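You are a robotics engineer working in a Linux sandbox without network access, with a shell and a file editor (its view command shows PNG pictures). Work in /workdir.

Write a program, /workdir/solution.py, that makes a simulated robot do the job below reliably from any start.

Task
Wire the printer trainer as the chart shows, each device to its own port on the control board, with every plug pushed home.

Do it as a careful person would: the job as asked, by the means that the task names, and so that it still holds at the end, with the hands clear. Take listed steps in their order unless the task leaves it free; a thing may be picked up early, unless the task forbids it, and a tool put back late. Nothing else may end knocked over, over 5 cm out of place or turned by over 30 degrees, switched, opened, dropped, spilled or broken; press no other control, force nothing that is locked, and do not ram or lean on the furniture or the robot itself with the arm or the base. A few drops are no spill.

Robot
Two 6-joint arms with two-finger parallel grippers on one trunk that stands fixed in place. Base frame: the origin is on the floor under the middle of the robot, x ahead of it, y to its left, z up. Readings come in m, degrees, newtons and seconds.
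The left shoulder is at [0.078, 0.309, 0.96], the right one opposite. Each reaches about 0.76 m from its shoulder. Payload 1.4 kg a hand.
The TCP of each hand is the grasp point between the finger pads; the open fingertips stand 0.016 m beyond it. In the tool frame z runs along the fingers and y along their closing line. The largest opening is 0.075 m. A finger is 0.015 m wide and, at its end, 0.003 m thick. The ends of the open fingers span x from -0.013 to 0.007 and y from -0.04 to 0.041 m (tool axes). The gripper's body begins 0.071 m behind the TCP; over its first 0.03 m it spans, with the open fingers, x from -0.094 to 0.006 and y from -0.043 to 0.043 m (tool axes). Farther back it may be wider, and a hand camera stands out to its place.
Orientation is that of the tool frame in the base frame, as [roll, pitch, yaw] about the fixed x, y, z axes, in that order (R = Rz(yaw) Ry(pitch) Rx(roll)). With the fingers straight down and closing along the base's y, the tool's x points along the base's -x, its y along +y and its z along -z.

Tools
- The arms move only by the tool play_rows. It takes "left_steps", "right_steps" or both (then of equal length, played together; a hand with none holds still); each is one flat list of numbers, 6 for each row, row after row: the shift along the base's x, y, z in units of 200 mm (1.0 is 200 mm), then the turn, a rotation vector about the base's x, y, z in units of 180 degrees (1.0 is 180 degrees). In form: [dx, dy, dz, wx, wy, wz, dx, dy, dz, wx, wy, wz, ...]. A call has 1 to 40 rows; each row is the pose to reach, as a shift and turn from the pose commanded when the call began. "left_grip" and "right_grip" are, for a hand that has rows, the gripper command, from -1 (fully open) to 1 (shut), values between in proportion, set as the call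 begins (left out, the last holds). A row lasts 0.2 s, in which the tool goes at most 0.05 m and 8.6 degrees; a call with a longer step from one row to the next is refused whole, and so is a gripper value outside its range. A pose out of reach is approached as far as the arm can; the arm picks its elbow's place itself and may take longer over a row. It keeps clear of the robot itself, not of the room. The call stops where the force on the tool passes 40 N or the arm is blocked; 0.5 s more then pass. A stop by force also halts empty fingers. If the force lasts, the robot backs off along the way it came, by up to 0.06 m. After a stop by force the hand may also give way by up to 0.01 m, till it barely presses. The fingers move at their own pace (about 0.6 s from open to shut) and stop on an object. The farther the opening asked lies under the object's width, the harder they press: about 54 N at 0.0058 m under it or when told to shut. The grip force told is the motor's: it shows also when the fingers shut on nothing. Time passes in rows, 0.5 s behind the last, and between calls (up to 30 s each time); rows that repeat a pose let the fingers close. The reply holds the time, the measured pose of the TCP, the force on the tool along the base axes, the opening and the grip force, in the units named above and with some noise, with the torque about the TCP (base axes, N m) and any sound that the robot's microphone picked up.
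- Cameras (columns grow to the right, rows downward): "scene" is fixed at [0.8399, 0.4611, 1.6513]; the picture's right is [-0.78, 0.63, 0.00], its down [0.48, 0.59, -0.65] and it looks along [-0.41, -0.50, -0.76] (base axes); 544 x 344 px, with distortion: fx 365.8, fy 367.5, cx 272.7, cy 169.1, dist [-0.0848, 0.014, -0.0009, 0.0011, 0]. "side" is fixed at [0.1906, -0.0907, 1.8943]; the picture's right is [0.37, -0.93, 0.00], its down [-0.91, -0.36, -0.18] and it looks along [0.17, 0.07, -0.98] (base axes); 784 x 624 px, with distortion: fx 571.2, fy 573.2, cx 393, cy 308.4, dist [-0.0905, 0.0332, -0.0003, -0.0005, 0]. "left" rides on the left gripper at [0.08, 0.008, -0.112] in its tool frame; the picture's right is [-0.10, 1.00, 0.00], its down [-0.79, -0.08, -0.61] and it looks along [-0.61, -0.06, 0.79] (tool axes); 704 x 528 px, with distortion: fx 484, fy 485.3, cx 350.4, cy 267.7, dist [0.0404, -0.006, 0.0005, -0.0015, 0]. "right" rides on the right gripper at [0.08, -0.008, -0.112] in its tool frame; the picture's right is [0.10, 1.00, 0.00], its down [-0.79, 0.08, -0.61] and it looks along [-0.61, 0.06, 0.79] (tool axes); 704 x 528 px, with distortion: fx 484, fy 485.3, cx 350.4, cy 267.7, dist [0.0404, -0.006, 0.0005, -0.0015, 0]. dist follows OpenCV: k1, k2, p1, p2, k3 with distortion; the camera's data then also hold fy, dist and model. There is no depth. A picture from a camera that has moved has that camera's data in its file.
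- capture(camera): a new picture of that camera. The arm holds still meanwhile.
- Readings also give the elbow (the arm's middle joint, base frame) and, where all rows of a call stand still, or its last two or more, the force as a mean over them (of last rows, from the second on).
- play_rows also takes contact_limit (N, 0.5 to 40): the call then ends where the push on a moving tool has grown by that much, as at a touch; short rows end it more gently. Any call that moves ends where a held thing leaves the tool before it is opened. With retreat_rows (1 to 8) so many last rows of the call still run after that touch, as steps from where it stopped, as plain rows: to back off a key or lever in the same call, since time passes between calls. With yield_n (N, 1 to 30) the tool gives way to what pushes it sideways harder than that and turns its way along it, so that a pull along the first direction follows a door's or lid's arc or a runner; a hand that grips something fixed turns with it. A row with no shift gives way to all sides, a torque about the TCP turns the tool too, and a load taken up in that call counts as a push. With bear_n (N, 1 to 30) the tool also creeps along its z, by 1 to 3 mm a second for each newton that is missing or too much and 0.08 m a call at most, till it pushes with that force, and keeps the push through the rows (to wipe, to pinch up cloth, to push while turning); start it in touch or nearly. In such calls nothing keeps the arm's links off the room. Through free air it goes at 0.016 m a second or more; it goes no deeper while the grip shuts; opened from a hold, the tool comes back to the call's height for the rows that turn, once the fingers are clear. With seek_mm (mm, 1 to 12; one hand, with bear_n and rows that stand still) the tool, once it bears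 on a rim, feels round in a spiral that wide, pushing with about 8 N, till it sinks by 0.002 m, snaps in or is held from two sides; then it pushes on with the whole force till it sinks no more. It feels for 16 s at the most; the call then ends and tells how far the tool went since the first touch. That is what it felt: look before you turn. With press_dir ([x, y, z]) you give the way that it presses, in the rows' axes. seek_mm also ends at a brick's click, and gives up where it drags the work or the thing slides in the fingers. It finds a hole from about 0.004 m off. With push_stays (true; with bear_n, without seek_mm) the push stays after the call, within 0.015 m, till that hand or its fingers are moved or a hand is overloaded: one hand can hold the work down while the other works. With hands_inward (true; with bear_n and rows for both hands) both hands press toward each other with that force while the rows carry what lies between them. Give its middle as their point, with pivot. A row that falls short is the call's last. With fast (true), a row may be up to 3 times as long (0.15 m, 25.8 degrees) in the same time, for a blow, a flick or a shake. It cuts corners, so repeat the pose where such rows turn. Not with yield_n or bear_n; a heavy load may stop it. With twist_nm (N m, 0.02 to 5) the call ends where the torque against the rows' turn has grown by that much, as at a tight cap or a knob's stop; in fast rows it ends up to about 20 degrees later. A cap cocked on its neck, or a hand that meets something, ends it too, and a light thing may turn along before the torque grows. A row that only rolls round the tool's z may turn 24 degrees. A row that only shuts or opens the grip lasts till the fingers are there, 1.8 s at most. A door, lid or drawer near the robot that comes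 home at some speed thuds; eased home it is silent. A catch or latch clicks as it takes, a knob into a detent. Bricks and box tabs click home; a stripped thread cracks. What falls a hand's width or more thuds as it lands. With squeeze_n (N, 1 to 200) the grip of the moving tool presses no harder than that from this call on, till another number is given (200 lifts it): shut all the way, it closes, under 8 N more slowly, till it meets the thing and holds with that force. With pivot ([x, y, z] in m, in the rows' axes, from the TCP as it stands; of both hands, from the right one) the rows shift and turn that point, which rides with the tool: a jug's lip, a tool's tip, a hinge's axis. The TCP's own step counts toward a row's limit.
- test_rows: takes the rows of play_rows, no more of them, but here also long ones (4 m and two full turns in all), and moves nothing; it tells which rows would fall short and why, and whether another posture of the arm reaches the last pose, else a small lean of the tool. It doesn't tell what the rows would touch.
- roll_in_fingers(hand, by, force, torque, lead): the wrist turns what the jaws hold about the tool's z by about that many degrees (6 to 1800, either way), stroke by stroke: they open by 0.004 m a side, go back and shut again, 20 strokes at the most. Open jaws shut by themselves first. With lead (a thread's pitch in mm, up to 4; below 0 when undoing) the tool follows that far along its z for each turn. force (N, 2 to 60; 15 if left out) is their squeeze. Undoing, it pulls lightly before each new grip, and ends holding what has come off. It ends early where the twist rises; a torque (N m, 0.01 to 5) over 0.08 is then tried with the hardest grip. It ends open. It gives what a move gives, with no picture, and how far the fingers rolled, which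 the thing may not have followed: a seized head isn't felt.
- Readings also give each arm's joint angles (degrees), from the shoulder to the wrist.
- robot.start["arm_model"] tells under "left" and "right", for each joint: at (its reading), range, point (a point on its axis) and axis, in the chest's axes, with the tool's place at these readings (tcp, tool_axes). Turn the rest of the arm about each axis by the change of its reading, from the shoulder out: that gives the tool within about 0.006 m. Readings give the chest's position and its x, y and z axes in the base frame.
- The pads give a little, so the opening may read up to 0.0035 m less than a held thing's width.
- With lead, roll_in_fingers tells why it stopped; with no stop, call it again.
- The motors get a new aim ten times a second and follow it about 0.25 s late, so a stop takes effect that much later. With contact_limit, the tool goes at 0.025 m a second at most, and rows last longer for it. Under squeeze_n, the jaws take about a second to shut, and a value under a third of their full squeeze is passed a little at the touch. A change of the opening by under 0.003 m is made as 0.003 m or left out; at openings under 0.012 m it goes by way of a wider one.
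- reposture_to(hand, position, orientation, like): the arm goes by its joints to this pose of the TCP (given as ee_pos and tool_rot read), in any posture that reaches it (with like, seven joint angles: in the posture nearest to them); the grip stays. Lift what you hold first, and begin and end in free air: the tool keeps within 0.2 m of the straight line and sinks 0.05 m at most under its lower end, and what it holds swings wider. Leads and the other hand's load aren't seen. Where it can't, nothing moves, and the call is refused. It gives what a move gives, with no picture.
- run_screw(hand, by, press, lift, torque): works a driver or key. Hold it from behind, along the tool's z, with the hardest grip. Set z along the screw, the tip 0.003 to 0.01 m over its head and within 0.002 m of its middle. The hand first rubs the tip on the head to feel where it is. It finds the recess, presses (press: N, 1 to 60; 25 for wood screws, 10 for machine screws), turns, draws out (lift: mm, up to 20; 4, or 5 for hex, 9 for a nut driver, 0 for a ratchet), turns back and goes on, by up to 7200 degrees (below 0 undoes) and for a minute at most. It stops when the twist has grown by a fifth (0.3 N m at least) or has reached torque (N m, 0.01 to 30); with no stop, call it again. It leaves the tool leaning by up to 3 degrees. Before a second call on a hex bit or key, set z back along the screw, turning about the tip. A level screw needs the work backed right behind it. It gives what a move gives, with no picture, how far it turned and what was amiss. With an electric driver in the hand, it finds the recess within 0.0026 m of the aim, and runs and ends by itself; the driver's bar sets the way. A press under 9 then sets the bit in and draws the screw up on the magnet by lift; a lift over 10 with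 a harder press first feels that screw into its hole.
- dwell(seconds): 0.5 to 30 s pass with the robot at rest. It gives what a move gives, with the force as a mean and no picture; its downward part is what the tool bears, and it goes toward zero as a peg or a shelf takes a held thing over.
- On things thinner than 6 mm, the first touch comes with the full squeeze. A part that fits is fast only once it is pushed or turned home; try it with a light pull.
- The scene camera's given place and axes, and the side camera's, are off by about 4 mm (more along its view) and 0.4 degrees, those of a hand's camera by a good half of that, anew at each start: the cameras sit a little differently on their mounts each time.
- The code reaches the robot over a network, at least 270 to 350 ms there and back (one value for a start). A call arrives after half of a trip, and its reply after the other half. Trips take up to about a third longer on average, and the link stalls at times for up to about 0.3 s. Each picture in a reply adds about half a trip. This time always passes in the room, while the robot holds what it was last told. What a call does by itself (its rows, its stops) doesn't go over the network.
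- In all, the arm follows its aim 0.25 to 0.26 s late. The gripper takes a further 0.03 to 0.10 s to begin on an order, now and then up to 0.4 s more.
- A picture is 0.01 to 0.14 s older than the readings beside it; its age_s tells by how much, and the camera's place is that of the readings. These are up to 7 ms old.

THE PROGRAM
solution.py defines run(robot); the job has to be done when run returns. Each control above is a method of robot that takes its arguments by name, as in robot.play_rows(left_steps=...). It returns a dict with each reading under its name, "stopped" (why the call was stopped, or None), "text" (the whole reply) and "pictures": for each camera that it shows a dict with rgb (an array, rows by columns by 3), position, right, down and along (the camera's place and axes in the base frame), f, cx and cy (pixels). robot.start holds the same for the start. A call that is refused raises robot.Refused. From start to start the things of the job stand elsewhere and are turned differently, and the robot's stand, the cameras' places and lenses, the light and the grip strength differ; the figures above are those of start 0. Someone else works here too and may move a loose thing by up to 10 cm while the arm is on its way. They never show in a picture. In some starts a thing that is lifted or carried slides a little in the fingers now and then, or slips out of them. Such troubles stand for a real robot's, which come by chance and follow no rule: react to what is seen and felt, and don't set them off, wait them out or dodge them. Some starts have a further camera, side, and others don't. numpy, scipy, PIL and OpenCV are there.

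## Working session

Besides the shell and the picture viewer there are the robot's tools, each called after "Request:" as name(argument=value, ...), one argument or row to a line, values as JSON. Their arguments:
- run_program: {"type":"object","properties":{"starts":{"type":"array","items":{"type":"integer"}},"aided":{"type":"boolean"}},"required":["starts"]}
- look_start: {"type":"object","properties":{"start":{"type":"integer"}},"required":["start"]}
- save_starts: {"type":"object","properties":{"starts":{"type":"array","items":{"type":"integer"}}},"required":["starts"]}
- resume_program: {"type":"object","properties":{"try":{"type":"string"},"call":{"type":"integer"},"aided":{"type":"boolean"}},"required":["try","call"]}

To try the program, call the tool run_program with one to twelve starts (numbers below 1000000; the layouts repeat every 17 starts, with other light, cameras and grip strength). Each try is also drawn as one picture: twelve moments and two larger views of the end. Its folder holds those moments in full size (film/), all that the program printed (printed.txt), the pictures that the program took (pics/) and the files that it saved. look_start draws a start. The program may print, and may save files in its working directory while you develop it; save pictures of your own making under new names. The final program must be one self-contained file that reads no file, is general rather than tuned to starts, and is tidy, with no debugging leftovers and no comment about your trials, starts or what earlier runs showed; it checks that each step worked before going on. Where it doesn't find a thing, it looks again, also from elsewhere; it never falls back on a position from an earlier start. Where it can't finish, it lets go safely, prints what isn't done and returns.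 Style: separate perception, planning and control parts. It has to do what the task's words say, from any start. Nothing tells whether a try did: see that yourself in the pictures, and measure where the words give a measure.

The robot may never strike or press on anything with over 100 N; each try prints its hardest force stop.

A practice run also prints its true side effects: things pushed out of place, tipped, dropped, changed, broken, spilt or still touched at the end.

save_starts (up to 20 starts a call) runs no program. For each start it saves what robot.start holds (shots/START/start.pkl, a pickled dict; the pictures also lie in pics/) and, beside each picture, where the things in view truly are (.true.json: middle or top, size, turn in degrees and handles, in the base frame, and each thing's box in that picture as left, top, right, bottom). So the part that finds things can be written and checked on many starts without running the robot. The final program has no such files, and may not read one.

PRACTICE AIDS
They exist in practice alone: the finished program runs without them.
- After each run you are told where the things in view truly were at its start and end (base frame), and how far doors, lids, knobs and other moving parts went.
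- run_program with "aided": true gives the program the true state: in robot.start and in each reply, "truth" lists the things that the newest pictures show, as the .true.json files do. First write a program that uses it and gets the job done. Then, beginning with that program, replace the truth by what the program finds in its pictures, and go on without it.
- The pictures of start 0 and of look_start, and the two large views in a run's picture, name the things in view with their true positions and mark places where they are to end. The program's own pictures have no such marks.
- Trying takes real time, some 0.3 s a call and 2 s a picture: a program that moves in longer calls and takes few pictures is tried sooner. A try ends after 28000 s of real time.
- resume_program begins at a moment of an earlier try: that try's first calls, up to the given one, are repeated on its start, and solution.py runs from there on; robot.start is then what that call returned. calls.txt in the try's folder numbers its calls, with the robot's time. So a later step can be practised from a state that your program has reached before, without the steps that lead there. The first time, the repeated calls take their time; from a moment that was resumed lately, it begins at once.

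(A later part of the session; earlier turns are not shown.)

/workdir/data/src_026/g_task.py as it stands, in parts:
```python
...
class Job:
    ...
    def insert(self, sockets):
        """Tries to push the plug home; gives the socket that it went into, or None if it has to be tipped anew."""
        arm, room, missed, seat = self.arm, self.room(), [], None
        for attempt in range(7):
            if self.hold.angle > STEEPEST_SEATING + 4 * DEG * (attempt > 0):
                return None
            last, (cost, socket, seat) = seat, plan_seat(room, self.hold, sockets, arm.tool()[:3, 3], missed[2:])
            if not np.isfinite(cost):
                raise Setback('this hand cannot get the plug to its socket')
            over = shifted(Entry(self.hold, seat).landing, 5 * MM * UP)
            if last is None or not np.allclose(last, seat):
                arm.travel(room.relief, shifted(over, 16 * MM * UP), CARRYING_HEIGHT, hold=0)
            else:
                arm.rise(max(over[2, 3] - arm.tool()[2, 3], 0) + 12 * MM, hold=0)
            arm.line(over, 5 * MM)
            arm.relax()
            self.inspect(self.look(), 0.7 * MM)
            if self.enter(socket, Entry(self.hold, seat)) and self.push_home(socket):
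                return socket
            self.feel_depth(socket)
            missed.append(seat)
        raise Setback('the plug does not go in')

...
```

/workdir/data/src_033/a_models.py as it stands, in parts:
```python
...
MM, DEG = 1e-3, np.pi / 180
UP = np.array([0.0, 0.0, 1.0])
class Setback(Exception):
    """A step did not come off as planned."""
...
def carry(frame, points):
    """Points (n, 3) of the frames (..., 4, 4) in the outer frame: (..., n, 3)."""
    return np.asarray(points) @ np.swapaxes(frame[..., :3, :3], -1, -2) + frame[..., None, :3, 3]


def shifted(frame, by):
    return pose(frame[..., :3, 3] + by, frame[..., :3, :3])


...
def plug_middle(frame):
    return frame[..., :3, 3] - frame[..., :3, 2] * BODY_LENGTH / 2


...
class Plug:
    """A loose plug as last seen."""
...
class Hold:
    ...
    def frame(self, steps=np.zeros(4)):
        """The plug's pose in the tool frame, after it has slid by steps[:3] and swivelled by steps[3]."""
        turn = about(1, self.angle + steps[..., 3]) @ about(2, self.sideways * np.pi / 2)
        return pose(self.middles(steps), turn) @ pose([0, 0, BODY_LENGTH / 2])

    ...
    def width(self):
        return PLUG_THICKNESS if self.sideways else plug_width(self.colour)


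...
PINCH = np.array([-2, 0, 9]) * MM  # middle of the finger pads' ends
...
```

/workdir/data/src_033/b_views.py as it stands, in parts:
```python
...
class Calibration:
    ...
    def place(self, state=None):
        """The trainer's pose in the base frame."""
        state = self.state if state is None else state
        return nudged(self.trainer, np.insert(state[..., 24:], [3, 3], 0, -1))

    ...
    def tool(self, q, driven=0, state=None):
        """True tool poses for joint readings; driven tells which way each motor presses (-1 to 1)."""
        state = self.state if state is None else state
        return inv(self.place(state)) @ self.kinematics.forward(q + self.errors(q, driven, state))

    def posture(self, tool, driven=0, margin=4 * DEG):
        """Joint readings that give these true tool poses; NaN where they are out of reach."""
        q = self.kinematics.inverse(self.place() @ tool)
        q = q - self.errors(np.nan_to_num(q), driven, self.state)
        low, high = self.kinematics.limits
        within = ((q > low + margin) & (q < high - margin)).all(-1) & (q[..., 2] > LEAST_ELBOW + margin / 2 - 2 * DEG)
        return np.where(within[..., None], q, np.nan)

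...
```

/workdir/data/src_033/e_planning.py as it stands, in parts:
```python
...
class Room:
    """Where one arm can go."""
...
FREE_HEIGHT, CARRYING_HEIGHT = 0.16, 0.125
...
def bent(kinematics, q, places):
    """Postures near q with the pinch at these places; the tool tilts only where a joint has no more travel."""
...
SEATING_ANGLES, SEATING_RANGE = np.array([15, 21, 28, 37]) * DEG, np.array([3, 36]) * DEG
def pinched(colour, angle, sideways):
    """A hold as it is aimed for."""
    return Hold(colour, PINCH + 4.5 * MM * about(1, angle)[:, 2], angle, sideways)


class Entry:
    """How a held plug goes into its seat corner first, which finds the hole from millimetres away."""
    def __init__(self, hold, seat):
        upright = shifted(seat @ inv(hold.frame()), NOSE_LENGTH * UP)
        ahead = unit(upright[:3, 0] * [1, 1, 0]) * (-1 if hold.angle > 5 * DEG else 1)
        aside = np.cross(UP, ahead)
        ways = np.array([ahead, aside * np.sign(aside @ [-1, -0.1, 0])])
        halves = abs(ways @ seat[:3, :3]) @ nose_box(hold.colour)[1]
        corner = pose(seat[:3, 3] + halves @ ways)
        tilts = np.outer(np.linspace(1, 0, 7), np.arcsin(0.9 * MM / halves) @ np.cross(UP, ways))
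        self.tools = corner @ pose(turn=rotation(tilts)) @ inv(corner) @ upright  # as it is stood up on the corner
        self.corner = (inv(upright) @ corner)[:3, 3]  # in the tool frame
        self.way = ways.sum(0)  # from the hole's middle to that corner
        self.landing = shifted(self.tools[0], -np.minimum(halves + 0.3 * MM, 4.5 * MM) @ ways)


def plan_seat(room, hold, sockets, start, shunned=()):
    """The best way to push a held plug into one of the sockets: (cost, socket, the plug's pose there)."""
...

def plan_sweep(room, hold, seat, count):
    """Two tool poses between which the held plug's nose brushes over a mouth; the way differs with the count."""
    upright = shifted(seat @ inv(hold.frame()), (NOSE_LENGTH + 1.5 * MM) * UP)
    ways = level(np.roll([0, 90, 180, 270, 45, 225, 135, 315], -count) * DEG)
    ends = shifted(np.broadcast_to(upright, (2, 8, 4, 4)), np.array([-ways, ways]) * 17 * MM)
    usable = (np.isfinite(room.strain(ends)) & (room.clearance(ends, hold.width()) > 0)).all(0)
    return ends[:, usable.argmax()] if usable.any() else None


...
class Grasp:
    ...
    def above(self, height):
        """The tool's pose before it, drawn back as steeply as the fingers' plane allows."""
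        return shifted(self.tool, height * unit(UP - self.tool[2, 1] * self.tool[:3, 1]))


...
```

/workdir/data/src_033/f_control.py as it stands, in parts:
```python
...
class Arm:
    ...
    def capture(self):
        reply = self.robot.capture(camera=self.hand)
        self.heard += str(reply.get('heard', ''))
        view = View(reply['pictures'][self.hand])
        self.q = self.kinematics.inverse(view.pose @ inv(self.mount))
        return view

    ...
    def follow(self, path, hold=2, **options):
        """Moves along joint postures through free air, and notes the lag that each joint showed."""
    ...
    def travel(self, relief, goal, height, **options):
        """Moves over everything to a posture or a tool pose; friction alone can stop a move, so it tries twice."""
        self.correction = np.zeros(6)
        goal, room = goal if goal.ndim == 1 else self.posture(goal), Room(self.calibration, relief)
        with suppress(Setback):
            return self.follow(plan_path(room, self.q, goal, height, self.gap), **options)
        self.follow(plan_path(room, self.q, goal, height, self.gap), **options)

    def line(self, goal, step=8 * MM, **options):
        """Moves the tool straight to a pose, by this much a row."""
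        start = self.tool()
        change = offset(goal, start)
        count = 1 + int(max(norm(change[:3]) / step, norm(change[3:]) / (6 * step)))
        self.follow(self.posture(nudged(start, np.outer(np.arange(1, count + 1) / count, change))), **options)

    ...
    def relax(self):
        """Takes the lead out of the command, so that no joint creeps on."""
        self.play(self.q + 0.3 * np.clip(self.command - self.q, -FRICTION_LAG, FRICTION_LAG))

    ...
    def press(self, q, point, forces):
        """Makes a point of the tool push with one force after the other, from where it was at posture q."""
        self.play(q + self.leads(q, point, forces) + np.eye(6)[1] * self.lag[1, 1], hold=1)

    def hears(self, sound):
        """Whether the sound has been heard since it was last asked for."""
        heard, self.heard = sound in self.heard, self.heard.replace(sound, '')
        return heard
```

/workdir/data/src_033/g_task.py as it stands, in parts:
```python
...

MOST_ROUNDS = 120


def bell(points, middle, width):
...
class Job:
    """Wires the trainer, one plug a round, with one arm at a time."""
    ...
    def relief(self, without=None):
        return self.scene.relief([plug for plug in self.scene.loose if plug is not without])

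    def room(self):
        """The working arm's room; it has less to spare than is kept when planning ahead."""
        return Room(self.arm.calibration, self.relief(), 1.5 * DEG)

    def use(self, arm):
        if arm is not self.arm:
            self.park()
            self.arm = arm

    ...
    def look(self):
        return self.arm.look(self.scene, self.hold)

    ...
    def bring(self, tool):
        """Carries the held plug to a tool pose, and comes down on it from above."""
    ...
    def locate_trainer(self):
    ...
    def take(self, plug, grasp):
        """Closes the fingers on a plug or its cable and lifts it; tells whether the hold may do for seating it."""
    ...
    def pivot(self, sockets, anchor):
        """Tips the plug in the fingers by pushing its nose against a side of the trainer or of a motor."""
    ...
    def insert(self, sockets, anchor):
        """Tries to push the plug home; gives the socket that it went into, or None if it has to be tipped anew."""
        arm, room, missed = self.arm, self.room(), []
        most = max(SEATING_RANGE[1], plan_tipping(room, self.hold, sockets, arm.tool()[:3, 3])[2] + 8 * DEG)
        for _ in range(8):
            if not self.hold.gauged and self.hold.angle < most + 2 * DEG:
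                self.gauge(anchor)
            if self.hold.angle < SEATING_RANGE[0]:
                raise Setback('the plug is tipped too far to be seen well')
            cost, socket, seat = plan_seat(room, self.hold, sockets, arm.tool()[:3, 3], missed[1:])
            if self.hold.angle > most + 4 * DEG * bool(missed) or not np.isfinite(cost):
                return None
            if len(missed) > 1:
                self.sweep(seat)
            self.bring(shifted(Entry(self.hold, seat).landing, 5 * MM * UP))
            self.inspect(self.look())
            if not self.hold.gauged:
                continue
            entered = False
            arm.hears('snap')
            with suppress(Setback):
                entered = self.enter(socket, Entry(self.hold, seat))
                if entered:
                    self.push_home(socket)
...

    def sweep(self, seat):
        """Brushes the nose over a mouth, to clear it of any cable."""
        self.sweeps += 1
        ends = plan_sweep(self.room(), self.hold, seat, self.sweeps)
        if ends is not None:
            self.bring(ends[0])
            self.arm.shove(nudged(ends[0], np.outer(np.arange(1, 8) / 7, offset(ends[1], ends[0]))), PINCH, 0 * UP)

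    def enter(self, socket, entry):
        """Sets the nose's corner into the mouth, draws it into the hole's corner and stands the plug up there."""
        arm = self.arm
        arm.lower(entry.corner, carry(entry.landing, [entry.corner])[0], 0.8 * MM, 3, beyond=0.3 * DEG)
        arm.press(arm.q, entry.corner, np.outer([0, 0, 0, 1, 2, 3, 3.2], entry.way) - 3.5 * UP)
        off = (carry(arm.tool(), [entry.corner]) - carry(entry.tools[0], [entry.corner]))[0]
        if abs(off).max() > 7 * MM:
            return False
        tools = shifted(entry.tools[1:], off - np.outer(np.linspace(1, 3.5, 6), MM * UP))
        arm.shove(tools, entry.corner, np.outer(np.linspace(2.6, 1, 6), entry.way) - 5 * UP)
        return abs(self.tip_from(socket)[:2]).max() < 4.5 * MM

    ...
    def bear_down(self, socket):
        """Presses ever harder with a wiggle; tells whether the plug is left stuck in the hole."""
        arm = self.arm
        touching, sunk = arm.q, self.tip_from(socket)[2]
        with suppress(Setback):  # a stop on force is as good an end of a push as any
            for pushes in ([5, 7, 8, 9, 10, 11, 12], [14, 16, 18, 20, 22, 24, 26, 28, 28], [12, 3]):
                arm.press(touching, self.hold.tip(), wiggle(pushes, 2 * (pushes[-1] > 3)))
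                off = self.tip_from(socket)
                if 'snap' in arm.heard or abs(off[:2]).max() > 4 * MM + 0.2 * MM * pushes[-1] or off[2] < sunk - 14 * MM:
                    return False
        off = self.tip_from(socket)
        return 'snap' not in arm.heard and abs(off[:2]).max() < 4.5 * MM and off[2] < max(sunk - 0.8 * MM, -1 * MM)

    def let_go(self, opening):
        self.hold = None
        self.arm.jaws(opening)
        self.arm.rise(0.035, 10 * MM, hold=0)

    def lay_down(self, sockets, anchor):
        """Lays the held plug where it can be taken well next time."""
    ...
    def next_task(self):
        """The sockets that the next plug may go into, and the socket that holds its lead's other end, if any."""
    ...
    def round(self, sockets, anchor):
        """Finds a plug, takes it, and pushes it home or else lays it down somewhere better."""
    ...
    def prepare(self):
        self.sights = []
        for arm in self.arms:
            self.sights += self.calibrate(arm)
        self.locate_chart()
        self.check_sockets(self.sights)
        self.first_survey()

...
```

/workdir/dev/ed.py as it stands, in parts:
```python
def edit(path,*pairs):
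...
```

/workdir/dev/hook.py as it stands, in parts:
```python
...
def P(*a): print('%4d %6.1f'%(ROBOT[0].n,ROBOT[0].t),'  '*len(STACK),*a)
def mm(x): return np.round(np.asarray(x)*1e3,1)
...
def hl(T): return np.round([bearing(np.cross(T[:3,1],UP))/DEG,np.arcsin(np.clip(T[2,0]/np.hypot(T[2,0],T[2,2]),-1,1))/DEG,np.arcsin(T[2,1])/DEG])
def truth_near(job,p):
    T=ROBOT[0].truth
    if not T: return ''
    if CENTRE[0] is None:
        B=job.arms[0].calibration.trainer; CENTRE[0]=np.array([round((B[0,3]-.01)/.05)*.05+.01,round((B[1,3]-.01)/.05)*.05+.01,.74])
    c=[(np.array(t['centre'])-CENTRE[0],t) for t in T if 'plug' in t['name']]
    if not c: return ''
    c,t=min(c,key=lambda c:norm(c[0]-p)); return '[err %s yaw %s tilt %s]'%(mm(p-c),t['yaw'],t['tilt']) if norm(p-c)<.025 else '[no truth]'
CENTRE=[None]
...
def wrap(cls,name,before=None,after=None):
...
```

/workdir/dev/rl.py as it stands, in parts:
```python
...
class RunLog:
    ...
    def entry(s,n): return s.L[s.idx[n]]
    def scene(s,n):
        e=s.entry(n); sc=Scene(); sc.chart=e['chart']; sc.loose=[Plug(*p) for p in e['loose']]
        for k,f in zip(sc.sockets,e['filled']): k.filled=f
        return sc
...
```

```bash
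cd /workdir; cat > /tmp/e1.py <<'EOF'
import sys; sys.path.insert(0,'dev')
from ed import edit
edit('src/e_planning.py',
"""        ways = np.array([ahead, aside * np.sign(aside @ [-1, -0.1, 0])])
""","""        self.ways = ways = np.array([ahead, aside * np.sign(aside @ [-1, -0.1, 0])])  # to that corner of the hole
""",
"""        self.way = ways.sum(0)  # from the hole's middle to that corner
""","",
"""def plan_sweep(""",
'''def plan_unplugging(room, socket):
    """The best grasp of a seated plug; the room is to be without it."""
    grasps = []
    for sideways, (angle, extra) in itertools.product((False, True), zip(SEATING_ANGLES, [0.3, 0, 0.5, 1.5])):
        hold = pinched(socket.colour, angle, sideways)
        cost, _, seat = plan_seat(room, hold, [socket], socket.mouth)
        grasps.append(Grasp(seat @ inv(hold.frame()), hold, hold.width() + 14 * MM, cost + extra, False))
    return min(grasps, key=lambda grasp: grasp.cost)


def plan_sweep(''')
edit('src/g_task.py',
"""            self.bring(shifted(Entry(self.hold, seat).landing, 5 * MM * UP))
""","""            over = shifted(Entry(self.hold, seat).landing, 5 * MM * UP)
            if anchor is None and not laid:
                laid = self.lay_out(over)
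            self.bring(over)
""",
"arm, room, missed = self.arm, self.room(), []","arm, room, missed, laid = self.arm, self.room(), [], False",
"""    def sweep(self, seat):""",
'''    def lay_out(self, tool):
        """Lifts the lead till its other end hangs free, and lets that down on the bare table before the trainer."""
        arm, pinch = self.arm, carry(tool, [PINCH])[0]
        places = np.linspace([LAND_X, pinch[1], LAND_H], pinch + 30 * MM * UP, 10)
        path = bent(arm.kinematics, np.tile(arm.posture(tool), (len(places), 1)), carry(arm.calibration.place(), places))
        arm.travel(self.relief(), path[0], LAND_H, hold=4)
        self.hanging()
        arm.follow(path[1:], hold=0)
        return True

    def hanging(self):
        pass

    def unplug(self, socket):
        """Takes a seated plug out again."""
        relief, socket.filled = self.relief(), False
        grasps = [plan_unplugging(Room(arm.calibration, self.relief(), 1.5 * DEG), socket) for arm in self.arms]
        socket.filled = True
        grasp, arm = min(zip(grasps, self.arms), key=lambda pair: pair[0].cost + 0.3 * (pair[1] is not self.arm))
        if not np.isfinite(grasp.cost):
            raise Setback('no hand can get at the seated plug')
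        self.use(arm)
        arm.travel(relief, grasp.above(45 * MM), FREE_HEIGHT, opening=grasp.opening)
        arm.relax()
        self.look()
        arm.line(grasp.above(6 * MM), 6 * MM)
        socket.filled = False
        self.scene.loose.append(Plug(socket.colour, grasp.tool @ grasp.hold.frame()))
        return self.take(self.scene.loose[-1], grasp)

    def sweep(self, seat):''',
("        arm.press(arm.q, entry.corner, np.outer([0, 0, 0, 1, 2, 3, 3.2]","        if abs(off).max() > 7"),
"""        touching, way = arm.q, entry.ways.sum(0)
        for force in LATERALS:
            arm.press(touching, entry.corner, np.outer([0, 0, 0, 0.3, 0.6, 0.9, 1][3 * (force > LATERALS[0]):], force * way) - DOWN * UP)
            off = (carry(arm.tool(), [entry.corner]) - carry(entry.tools[0], [entry.corner]))[0]
            self.slid = force, entry.ways @ off, off[2]
            if (entry.ways @ off).min() > -1.3 * MM:
                break
""",
"np.outer(np.linspace(2.6, 1, 6), entry.way)","np.outer(np.linspace(2.6, 1, 6), way)",
"([5, 7, 8, 9, 10, 11, 12], [14, 16, 18, 20, 22, 24, 26, 28, 28], [12, 3])","([5, 7, 8, 9, 10, 11, 12], [14, 16, 18, 20, 20], [22, 24, 24], [26, 28, 28], [12, 3])",
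"MOST_ROUNDS = 120\n","MOST_ROUNDS = 120\nLAND_X, LAND_H, DOWN, LATERALS = -0.15, 0.3, 2.5, (4, 6)\n")
EOF
python3 /tmp/e1.py
cat > dev/x1.py <<'EOF'
import random
def plugs_true(j,cam='scene'):
    r=ROBOT[0].capture(camera=cam); T=r.get('truth') or []; j.arm.heard+=str(r.get('heard',''))
    truth_near(j,np.zeros(3))
    return [(np.array(t['centre'])-CENTRE[0],t) for t in T if 'plug' in t['name'] and t['name'].startswith('black')]
def moved_true(j):
    return ' | '.join('%s y%d t%d'%(mm(c).round(),t['yaw'],t['tilt']) for c,t in plugs_true(j) if abs(c[1])<.205 or c[2]>.02)
def hanging(j):
    T=j.arm.tool()@j.hold.frame(); P('HANG x %.0f H %.0f'%(LAND_X*1e3,LAND_H*1e3),'held',mm(plug_middle(T)).round(),hl(j.arm.tool()),'::',moved_true(j))
Job.hanging=hanging
_enter=Job.enter
def enter(j,s,e):
    global DOWN,LATERALS
    DOWN,LATERALS=random.choice([(2,(3.5,5.5)),(2,(4.5,6.5)),(3.5,(4.5,6.5)),(1,(3,5))]); j.slid=None
    r=_enter(j,s,e); P('ENTER',DOWN,LATERALS,j.slid and (j.slid[0],mm(j.slid[1]),mm(j.slid[2]))); return r
Job.enter=enter
wrap(Job,'unplug',lambda j,s:s.name,lambda j,r,s:r)
def work(self):
    global LAND_X,LAND_H
    self.locate_trainer(); self.prepare()
    ports=self.next_task()[0]; last=None
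    for k in range(60):
        LAND_X,LAND_H=random.choice([-.17,-.14,-.11]),random.choice([.24,.3,.36])
        try:
            anchor=next((s for s in ports if s.filled),None)
            if anchor is None: self.round(ports,None)
            else:
                P('LAID',anchor.name,'::',moved_true(self))
                sockets=[random.choice(ports)]
                try:
                    for _ in range(5*self.unplug(anchor)):
                        socket=self.insert(sockets,None)
                        if socket is not None:
                            socket.filled=True; self.let_go(max(self.arm.gap+8*MM,18*MM)); self.view(np.array([[-.15,socket.mouth[1],0.]]),[]); break
                        self.pivot(sockets,None)
                finally:
                    if self.hold is not None: self.lay_down(sockets,None)
            if any([a.hears('pop') for a in self.arms]): pass
        except Setback as e: P('setback',e); [a.hears('pop') for a in self.arms]
Job.work=work
_view=Job.view
def view(j,*a,**k):
    [x.hears('pop') for x in j.arms]; return _view(j,*a,**k)
Job.view=view
EOF
sh dev/mk3.sh "$(cat dev/x1.py)" LIMIT=900
```

```text
(no output)
```

Request:
run_program(
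  starts=[17,18,19,21,23,27],
  aided=true,
)

```text
start 17: the program ran to its end; ended at 942 s after 481 calls; force stops 2, the hardest at 40 N; side effects: lead z a is still touched; picture: runs/034_start17/film.png
truly, at the start (base frame, m): black lead middle [0.337, 0.077, 0.743]; black plug middle [0.322, -0.02, 0.746], turned -177.0 degrees; black plug middle [0.362, -0.018, 0.746], turned -177.0 degrees; black lead middle [0.347, -0.504, 0.743]; black plug middle [0.368, -0.407, 0.746], turned -23.0 degrees; black plug middle [0.405, -0.423, 0.746], turned -23.0 degrees; black lead middle [0.469, 0.168, 0.743]; black plug middle [0.435, 0.076, 0.746], turned 171.0 degrees; black plug middle [0.474, 0.069, 0.746], turned 171.0 degrees; black lead middle [0.491, -0.567, 0.744]; black plug middle [0.472, -0.47, 0.746], turned 0.0 degrees; black plug middle [0.512, -0.47, 0.746], turned 0.0 degrees; yellow lead middle [0.568, 0.162, 0.743]; yellow plug middle [0.515, 0.079, 0.746], turned 159.0 degrees; yellow plug middle [0.552, 0.065, 0.746], turned 159.0 degrees; blue lead middle [0.535, -0.504, 0.743]
truly, at the end (base frame, m): black lead middle [0.337, 0.077, 0.743]; black plug middle [0.322, -0.02, 0.746], turned -177.0 degrees; black plug middle [0.362, -0.018, 0.746], turned -177.0 degrees; black lead middle [0.347, -0.504, 0.743]; black plug middle [0.368, -0.407, 0.746], turned -23.0 degrees; black plug middle [0.405, -0.423, 0.746], turned -23.0 degrees; black lead middle [0.454, -0.134, 0.802]; black plug middle [0.45, -0.198, 0.833], turned -179.0 degrees; black plug middle [0.356, -0.159, 0.753], turned 116.0 degrees; black lead middle [0.491, -0.567, 0.744]; black plug middle [0.472, -0.47, 0.746], turned 0.0 degrees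; black plug middle [0.512, -0.47, 0.746], turned 0.0 degrees; yellow lead middle [0.568, 0.162, 0.743]; yellow plug middle [0.515, 0.079, 0.746], turned 159.0 degrees; yellow plug middle [0.552, 0.065, 0.746], turned 159.0 degrees; blue lead middle [0.535, -0.504, 0.743]

start 18: the program ran to its end; ended at 908 s after 474 calls; force stops 0; side effects: lead z b is still touched; picture: runs/034_start18/film.png
truly, at the start (base frame, m): black lead middle [0.338, 0.299, 0.743]; black plug middle [0.32, 0.202, 0.746], turned -179.0 degrees; black plug middle [0.36, 0.203, 0.746], turned -179.0 degrees; black lead middle [0.392, -0.315, 0.744]; black plug middle [0.334, -0.232, 0.746], turned 25.0 degrees; black plug middle [0.371, -0.22, 0.746], turned 25.0 degrees; black lead middle [0.475, 0.341, 0.743]; black plug middle [0.439, 0.249, 0.746], turned 171.0 degrees; black plug middle [0.479, 0.243, 0.746], turned 171.0 degrees; black lead middle [0.461, -0.313, 0.744]; black plug middle [0.465, -0.214, 0.746], turned -13.0 degrees; black plug middle [0.504, -0.223, 0.746], turned -14.0 degrees; yellow lead middle [0.545, 0.346, 0.743]; yellow plug middle [0.518, 0.251, 0.746], turned 176.0 degrees; yellow plug middle [0.558, 0.248, 0.746], turned 176.0 degrees; blue lead middle [0.543, -0.365, 0.743]
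truly, at the end (base frame, m): black lead middle [0.338, 0.299, 0.743]; black plug middle [0.32, 0.202, 0.746], turned -179.0 degrees; black plug middle [0.36, 0.203, 0.746], turned -179.0 degrees; black lead middle [0.392, -0.315, 0.744]; black plug middle [0.334, -0.232, 0.746], turned 25.0 degrees; black plug middle [0.371, -0.22, 0.746], turned 25.0 degrees; black lead middle [0.465, -0.039, 0.784]; black plug middle [0.378, 0.013, 0.766], turned 63.0 degrees; black plug middle [0.454, 0.01, 0.784], turned 0.0 degrees; black lead middle [0.461, -0.313, 0.744]; black plug middle [0.465, -0.214, 0.746], turned -13.0 degrees; black plug middle [0.504, -0.223, 0.746], turned -14.0 degrees; yellow lead middle [0.545, 0.346, 0.743]; yellow plug middle [0.518, 0.251, 0.746], turned 176.0 degrees; yellow plug middle [0.558, 0.248, 0.746], turned 176.0 degrees; blue lead middle [0.543, -0.365, 0.743]

start 19: the program ran to its end; ended at 924 s after 491 calls; force stops 1, the hardest at 40 N; side effects: lead z a is still touched; lead z is still touched; picture: runs/034_start19/film.png
truly, at the start (base frame, m): black lead middle [0.285, 0.134, 0.743]; black plug middle [0.261, 0.038, 0.746], turned 178.0 degrees; black plug middle [0.301, 0.036, 0.746], turned 178.0 degrees; black lead middle [0.303, -0.628, 0.744]; black plug middle [0.293, -0.53, 0.746], turned -7.0 degrees; black plug middle [0.333, -0.532, 0.746], turned -7.0 degrees; black lead middle [0.387, 0.15, 0.744]; black plug middle [0.346, 0.06, 0.746], turned 166.0 degrees; black plug middle [0.382, 0.051, 0.746], turned 168.0 degrees; black lead middle [0.292, -0.573, 0.743]; black plug middle [0.274, -0.476, 0.746], turned -1.0 degrees; black plug middle [0.314, -0.476, 0.746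], turned -1.0 degrees; yellow lead middle [0.433, 0.14, 0.744]; yellow plug middle [0.43, 0.04, 0.746], turned -172.0 degrees; yellow plug middle [0.469, 0.05, 0.746], turned -171.0 degrees; blue lead middle [0.463, -0.626, 0.743]
truly, at the end (base frame, m): black lead middle [0.285, 0.134, 0.743]; black plug middle [0.261, 0.038, 0.746], turned 178.0 degrees; black plug middle [0.301, 0.036, 0.746], turned 178.0 degrees; black lead middle [0.303, -0.628, 0.744]; black plug middle [0.293, -0.53, 0.746], turned -7.0 degrees; black lead middle [0.346, -0.194, 0.788]; black plug middle [0.328, -0.258, 0.779], turned 179.0 degrees; black plug middle [0.252, -0.213, 0.753], turned 134.0 degrees; black lead middle [0.292, -0.573, 0.743]; black plug middle [0.274, -0.476, 0.746], turned -1.0 degrees; black plug middle [0.314, -0.476, 0.746], turned -1.0 degrees; yellow lead middle [0.366, -0.052, 0.755]; yellow plug middle [0.459, -0.026, 0.748], turned -64.0 degrees; yellow plug middle [0.451, -0.009, 0.746], turned -73.0 degrees; blue lead middle [0.463, -0.626, 0.743]; blue plug middle [0.455, -0.528, 0.746], turned -7.0 degrees

start 21: the program ran to its end; ended at 1044 s after 544 calls; force stops 4, the hardest at 40 N; side effects: none; picture: runs/034_start21/film.png
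truly, at the start (base frame, m): black lead middle [0.287, 0.069, 0.743]; black plug middle [0.297, -0.029, 0.746], turned -162.0 degrees; black plug middle [0.336, -0.016, 0.746], turned -162.0 degrees; black lead middle [0.404, -0.57, 0.743]; black plug middle [0.345, -0.491, 0.746], turned 25.0 degrees; black plug middle [0.381, -0.474, 0.746], turned 25.0 degrees; black lead middle [0.36, 0.148, 0.743]; black plug middle [0.367, 0.05, 0.746], turned -164.0 degrees; black plug middle [0.406, 0.06, 0.746], turned -164.0 degrees; black lead middle [0.472, -0.567, 0.743]; black plug middle [0.435, -0.475, 0.746], turned 10.0 degrees; black plug middle [0.474, -0.468, 0.746], turned 10.0 degrees; yellow lead middle [0.454, 0.145, 0.743]; yellow plug middle [0.471, 0.048, 0.746], turned -158.0 degrees; yellow plug middle [0.508, 0.063, 0.746], turned -158.0 degrees; blue lead middle [0.557, -0.557, 0.743]
truly, at the end (base frame, m): black lead middle [0.37, -0.06, 0.779]; black plug middle [0.312, -0.152, 0.751], turned 157.0 degrees; black plug middle [0.404, -0.12, 0.784], turned 180.0 degrees; black lead middle [0.404, -0.57, 0.743]; black plug middle [0.345, -0.491, 0.746], turned 25.0 degrees; black plug middle [0.381, -0.474, 0.746], turned 25.0 degrees; black lead middle [0.36, 0.148, 0.743]; black plug middle [0.367, 0.05, 0.746], turned -164.0 degrees; black plug middle [0.406, 0.06, 0.746], turned -164.0 degrees; black lead middle [0.472, -0.567, 0.743]; black plug middle [0.435, -0.475, 0.746], turned 10.0 degrees; black plug middle [0.474, -0.468, 0.746], turned 10.0 degrees; yellow lead middle [0.454, 0.145, 0.743]; yellow plug middle [0.471, 0.048, 0.746], turned -158.0 degrees; yellow plug middle [0.508, 0.063, 0.746], turned -158.0 degrees; blue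 lead middle [0.557, -0.557, 0.743]

start 23: the program ran to its end; ended at 1035 s after 539 calls; force stops 1, the hardest at 40 N; side effects: lead z b is still touched; picture: runs/034_start23/film.png
truly, at the start (base frame, m): black lead middle [0.24, 0.237, 0.743]; black plug middle [0.251, 0.139, 0.746], turned -162.0 degrees; black plug middle [0.289, 0.152, 0.746], turned -162.0 degrees; black lead middle [0.272, -0.455, 0.743]; black plug middle [0.28, -0.356, 0.746], turned -16.0 degrees; black plug middle [0.318, -0.367, 0.746], turned -16.0 degrees; black lead middle [0.401, 0.3, 0.743]; black plug middle [0.343, 0.224, 0.746], turned 156.0 degrees; black plug middle [0.375, 0.203, 0.746], turned 156.0 degrees; black lead middle [0.403, -0.466, 0.743]; black plug middle [0.363, -0.375, 0.746], turned 13.0 degrees; black plug middle [0.402, -0.367, 0.746], turned 13.0 degrees; yellow lead middle [0.441, 0.315, 0.745]; yellow plug middle [0.455, 0.217, 0.746], turned -164.0 degrees; yellow plug middle [0.471, 0.226, 0.746], turned -173.0 degrees; blue lead middle [0.558, -0.472, 0.743]
truly, at the end (base frame, m): black lead middle [0.24, 0.237, 0.743]; black plug middle [0.251, 0.139, 0.746], turned -162.0 degrees; black plug middle [0.289, 0.152, 0.746], turned -162.0 degrees; black lead middle [0.272, -0.455, 0.743]; black plug middle [0.28, -0.356, 0.746], turned -16.0 degrees; black plug middle [0.318, -0.367, 0.746], turned -16.0 degrees; black lead middle [0.252, -0.104, 0.894]; black plug middle [0.344, -0.071, 0.776], turned -108.0 degrees; black plug middle [0.23, -0.054, 0.97], turned -2.0 degrees; black lead middle [0.403, -0.466, 0.743]; black plug middle [0.363, -0.375, 0.746], turned 13.0 degrees; black plug middle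 [0.402, -0.367, 0.746], turned 13.0 degrees; yellow lead middle [0.461, 0.317, 0.743]; yellow plug middle [0.458, 0.22, 0.746], turned -173.0 degrees; yellow plug middle [0.473, 0.222, 0.746], turned 178.0 degrees; blue lead middle [0.558, -0.472, 0.743]

start 27: the program ran to its end; ended at 1054 s after 532 calls; force stops 4, the hardest at 40 N; side effects: lead z a is still touched; picture: runs/034_start27/film.png
truly, at the start (base frame, m): black lead middle [0.381, 0.106, 0.743]; black plug middle [0.347, 0.013, 0.746], turned 169.0 degrees; black plug middle [0.379, 0.009, 0.746], turned 169.0 degrees; black lead middle [0.318, -0.542, 0.743]; black plug middle [0.33, -0.444, 0.746], turned -18.0 degrees; black plug middle [0.368, -0.456, 0.746], turned -18.0 degrees; black lead middle [0.442, 0.086, 0.744]; black plug middle [0.438, -0.013, 0.746], turned -171.0 degrees; black plug middle [0.476, -0.006, 0.746], turned -170.0 degrees; black lead middle [0.449, -0.582, 0.743]; black plug middle [0.441, -0.484, 0.746], turned -7.0 degrees; black plug middle [0.481, -0.488, 0.746], turned -7.0 degrees; yellow lead middle [0.55, 0.106, 0.743]; yellow plug middle [0.517, 0.013, 0.746], turned 172.0 degrees; yellow plug middle [0.557, 0.007, 0.746], turned 172.0 degrees; blue lead middle [0.551, -0.568, 0.743]
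truly, at the end (base frame, m): black lead middle [0.381, 0.106, 0.743]; black plug middle [0.347, 0.013, 0.746], turned 169.0 degrees; black plug middle [0.379, 0.009, 0.746], turned 169.0 degrees; black lead middle [0.318, -0.542, 0.743]; black plug middle [0.33, -0.444, 0.746], turned -18.0 degrees; black plug middle [0.368, -0.456, 0.746], turned -18.0 degrees; black lead middle [0.459, -0.137, 0.802]; black plug middle [0.457, -0.199, 0.817], turned 179.0 degrees; black plug middle [0.356, -0.141, 0.753], turned 106.0 degrees; black lead middle [0.449, -0.582, 0.743]; black plug middle [0.441, -0.484, 0.746], turned -7.0 degrees; black plug middle [0.481, -0.488, 0.746], turned -7.0 degrees; yellow lead middle [0.55, 0.106, 0.743]; yellow plug middle [0.517, 0.013, 0.746], turned 172.0 degrees; yellow plug middle [0.557, 0.007, 0.746], turned 172.0 degrees; blue lead middle [0.551, -0.568, 0.743]
```

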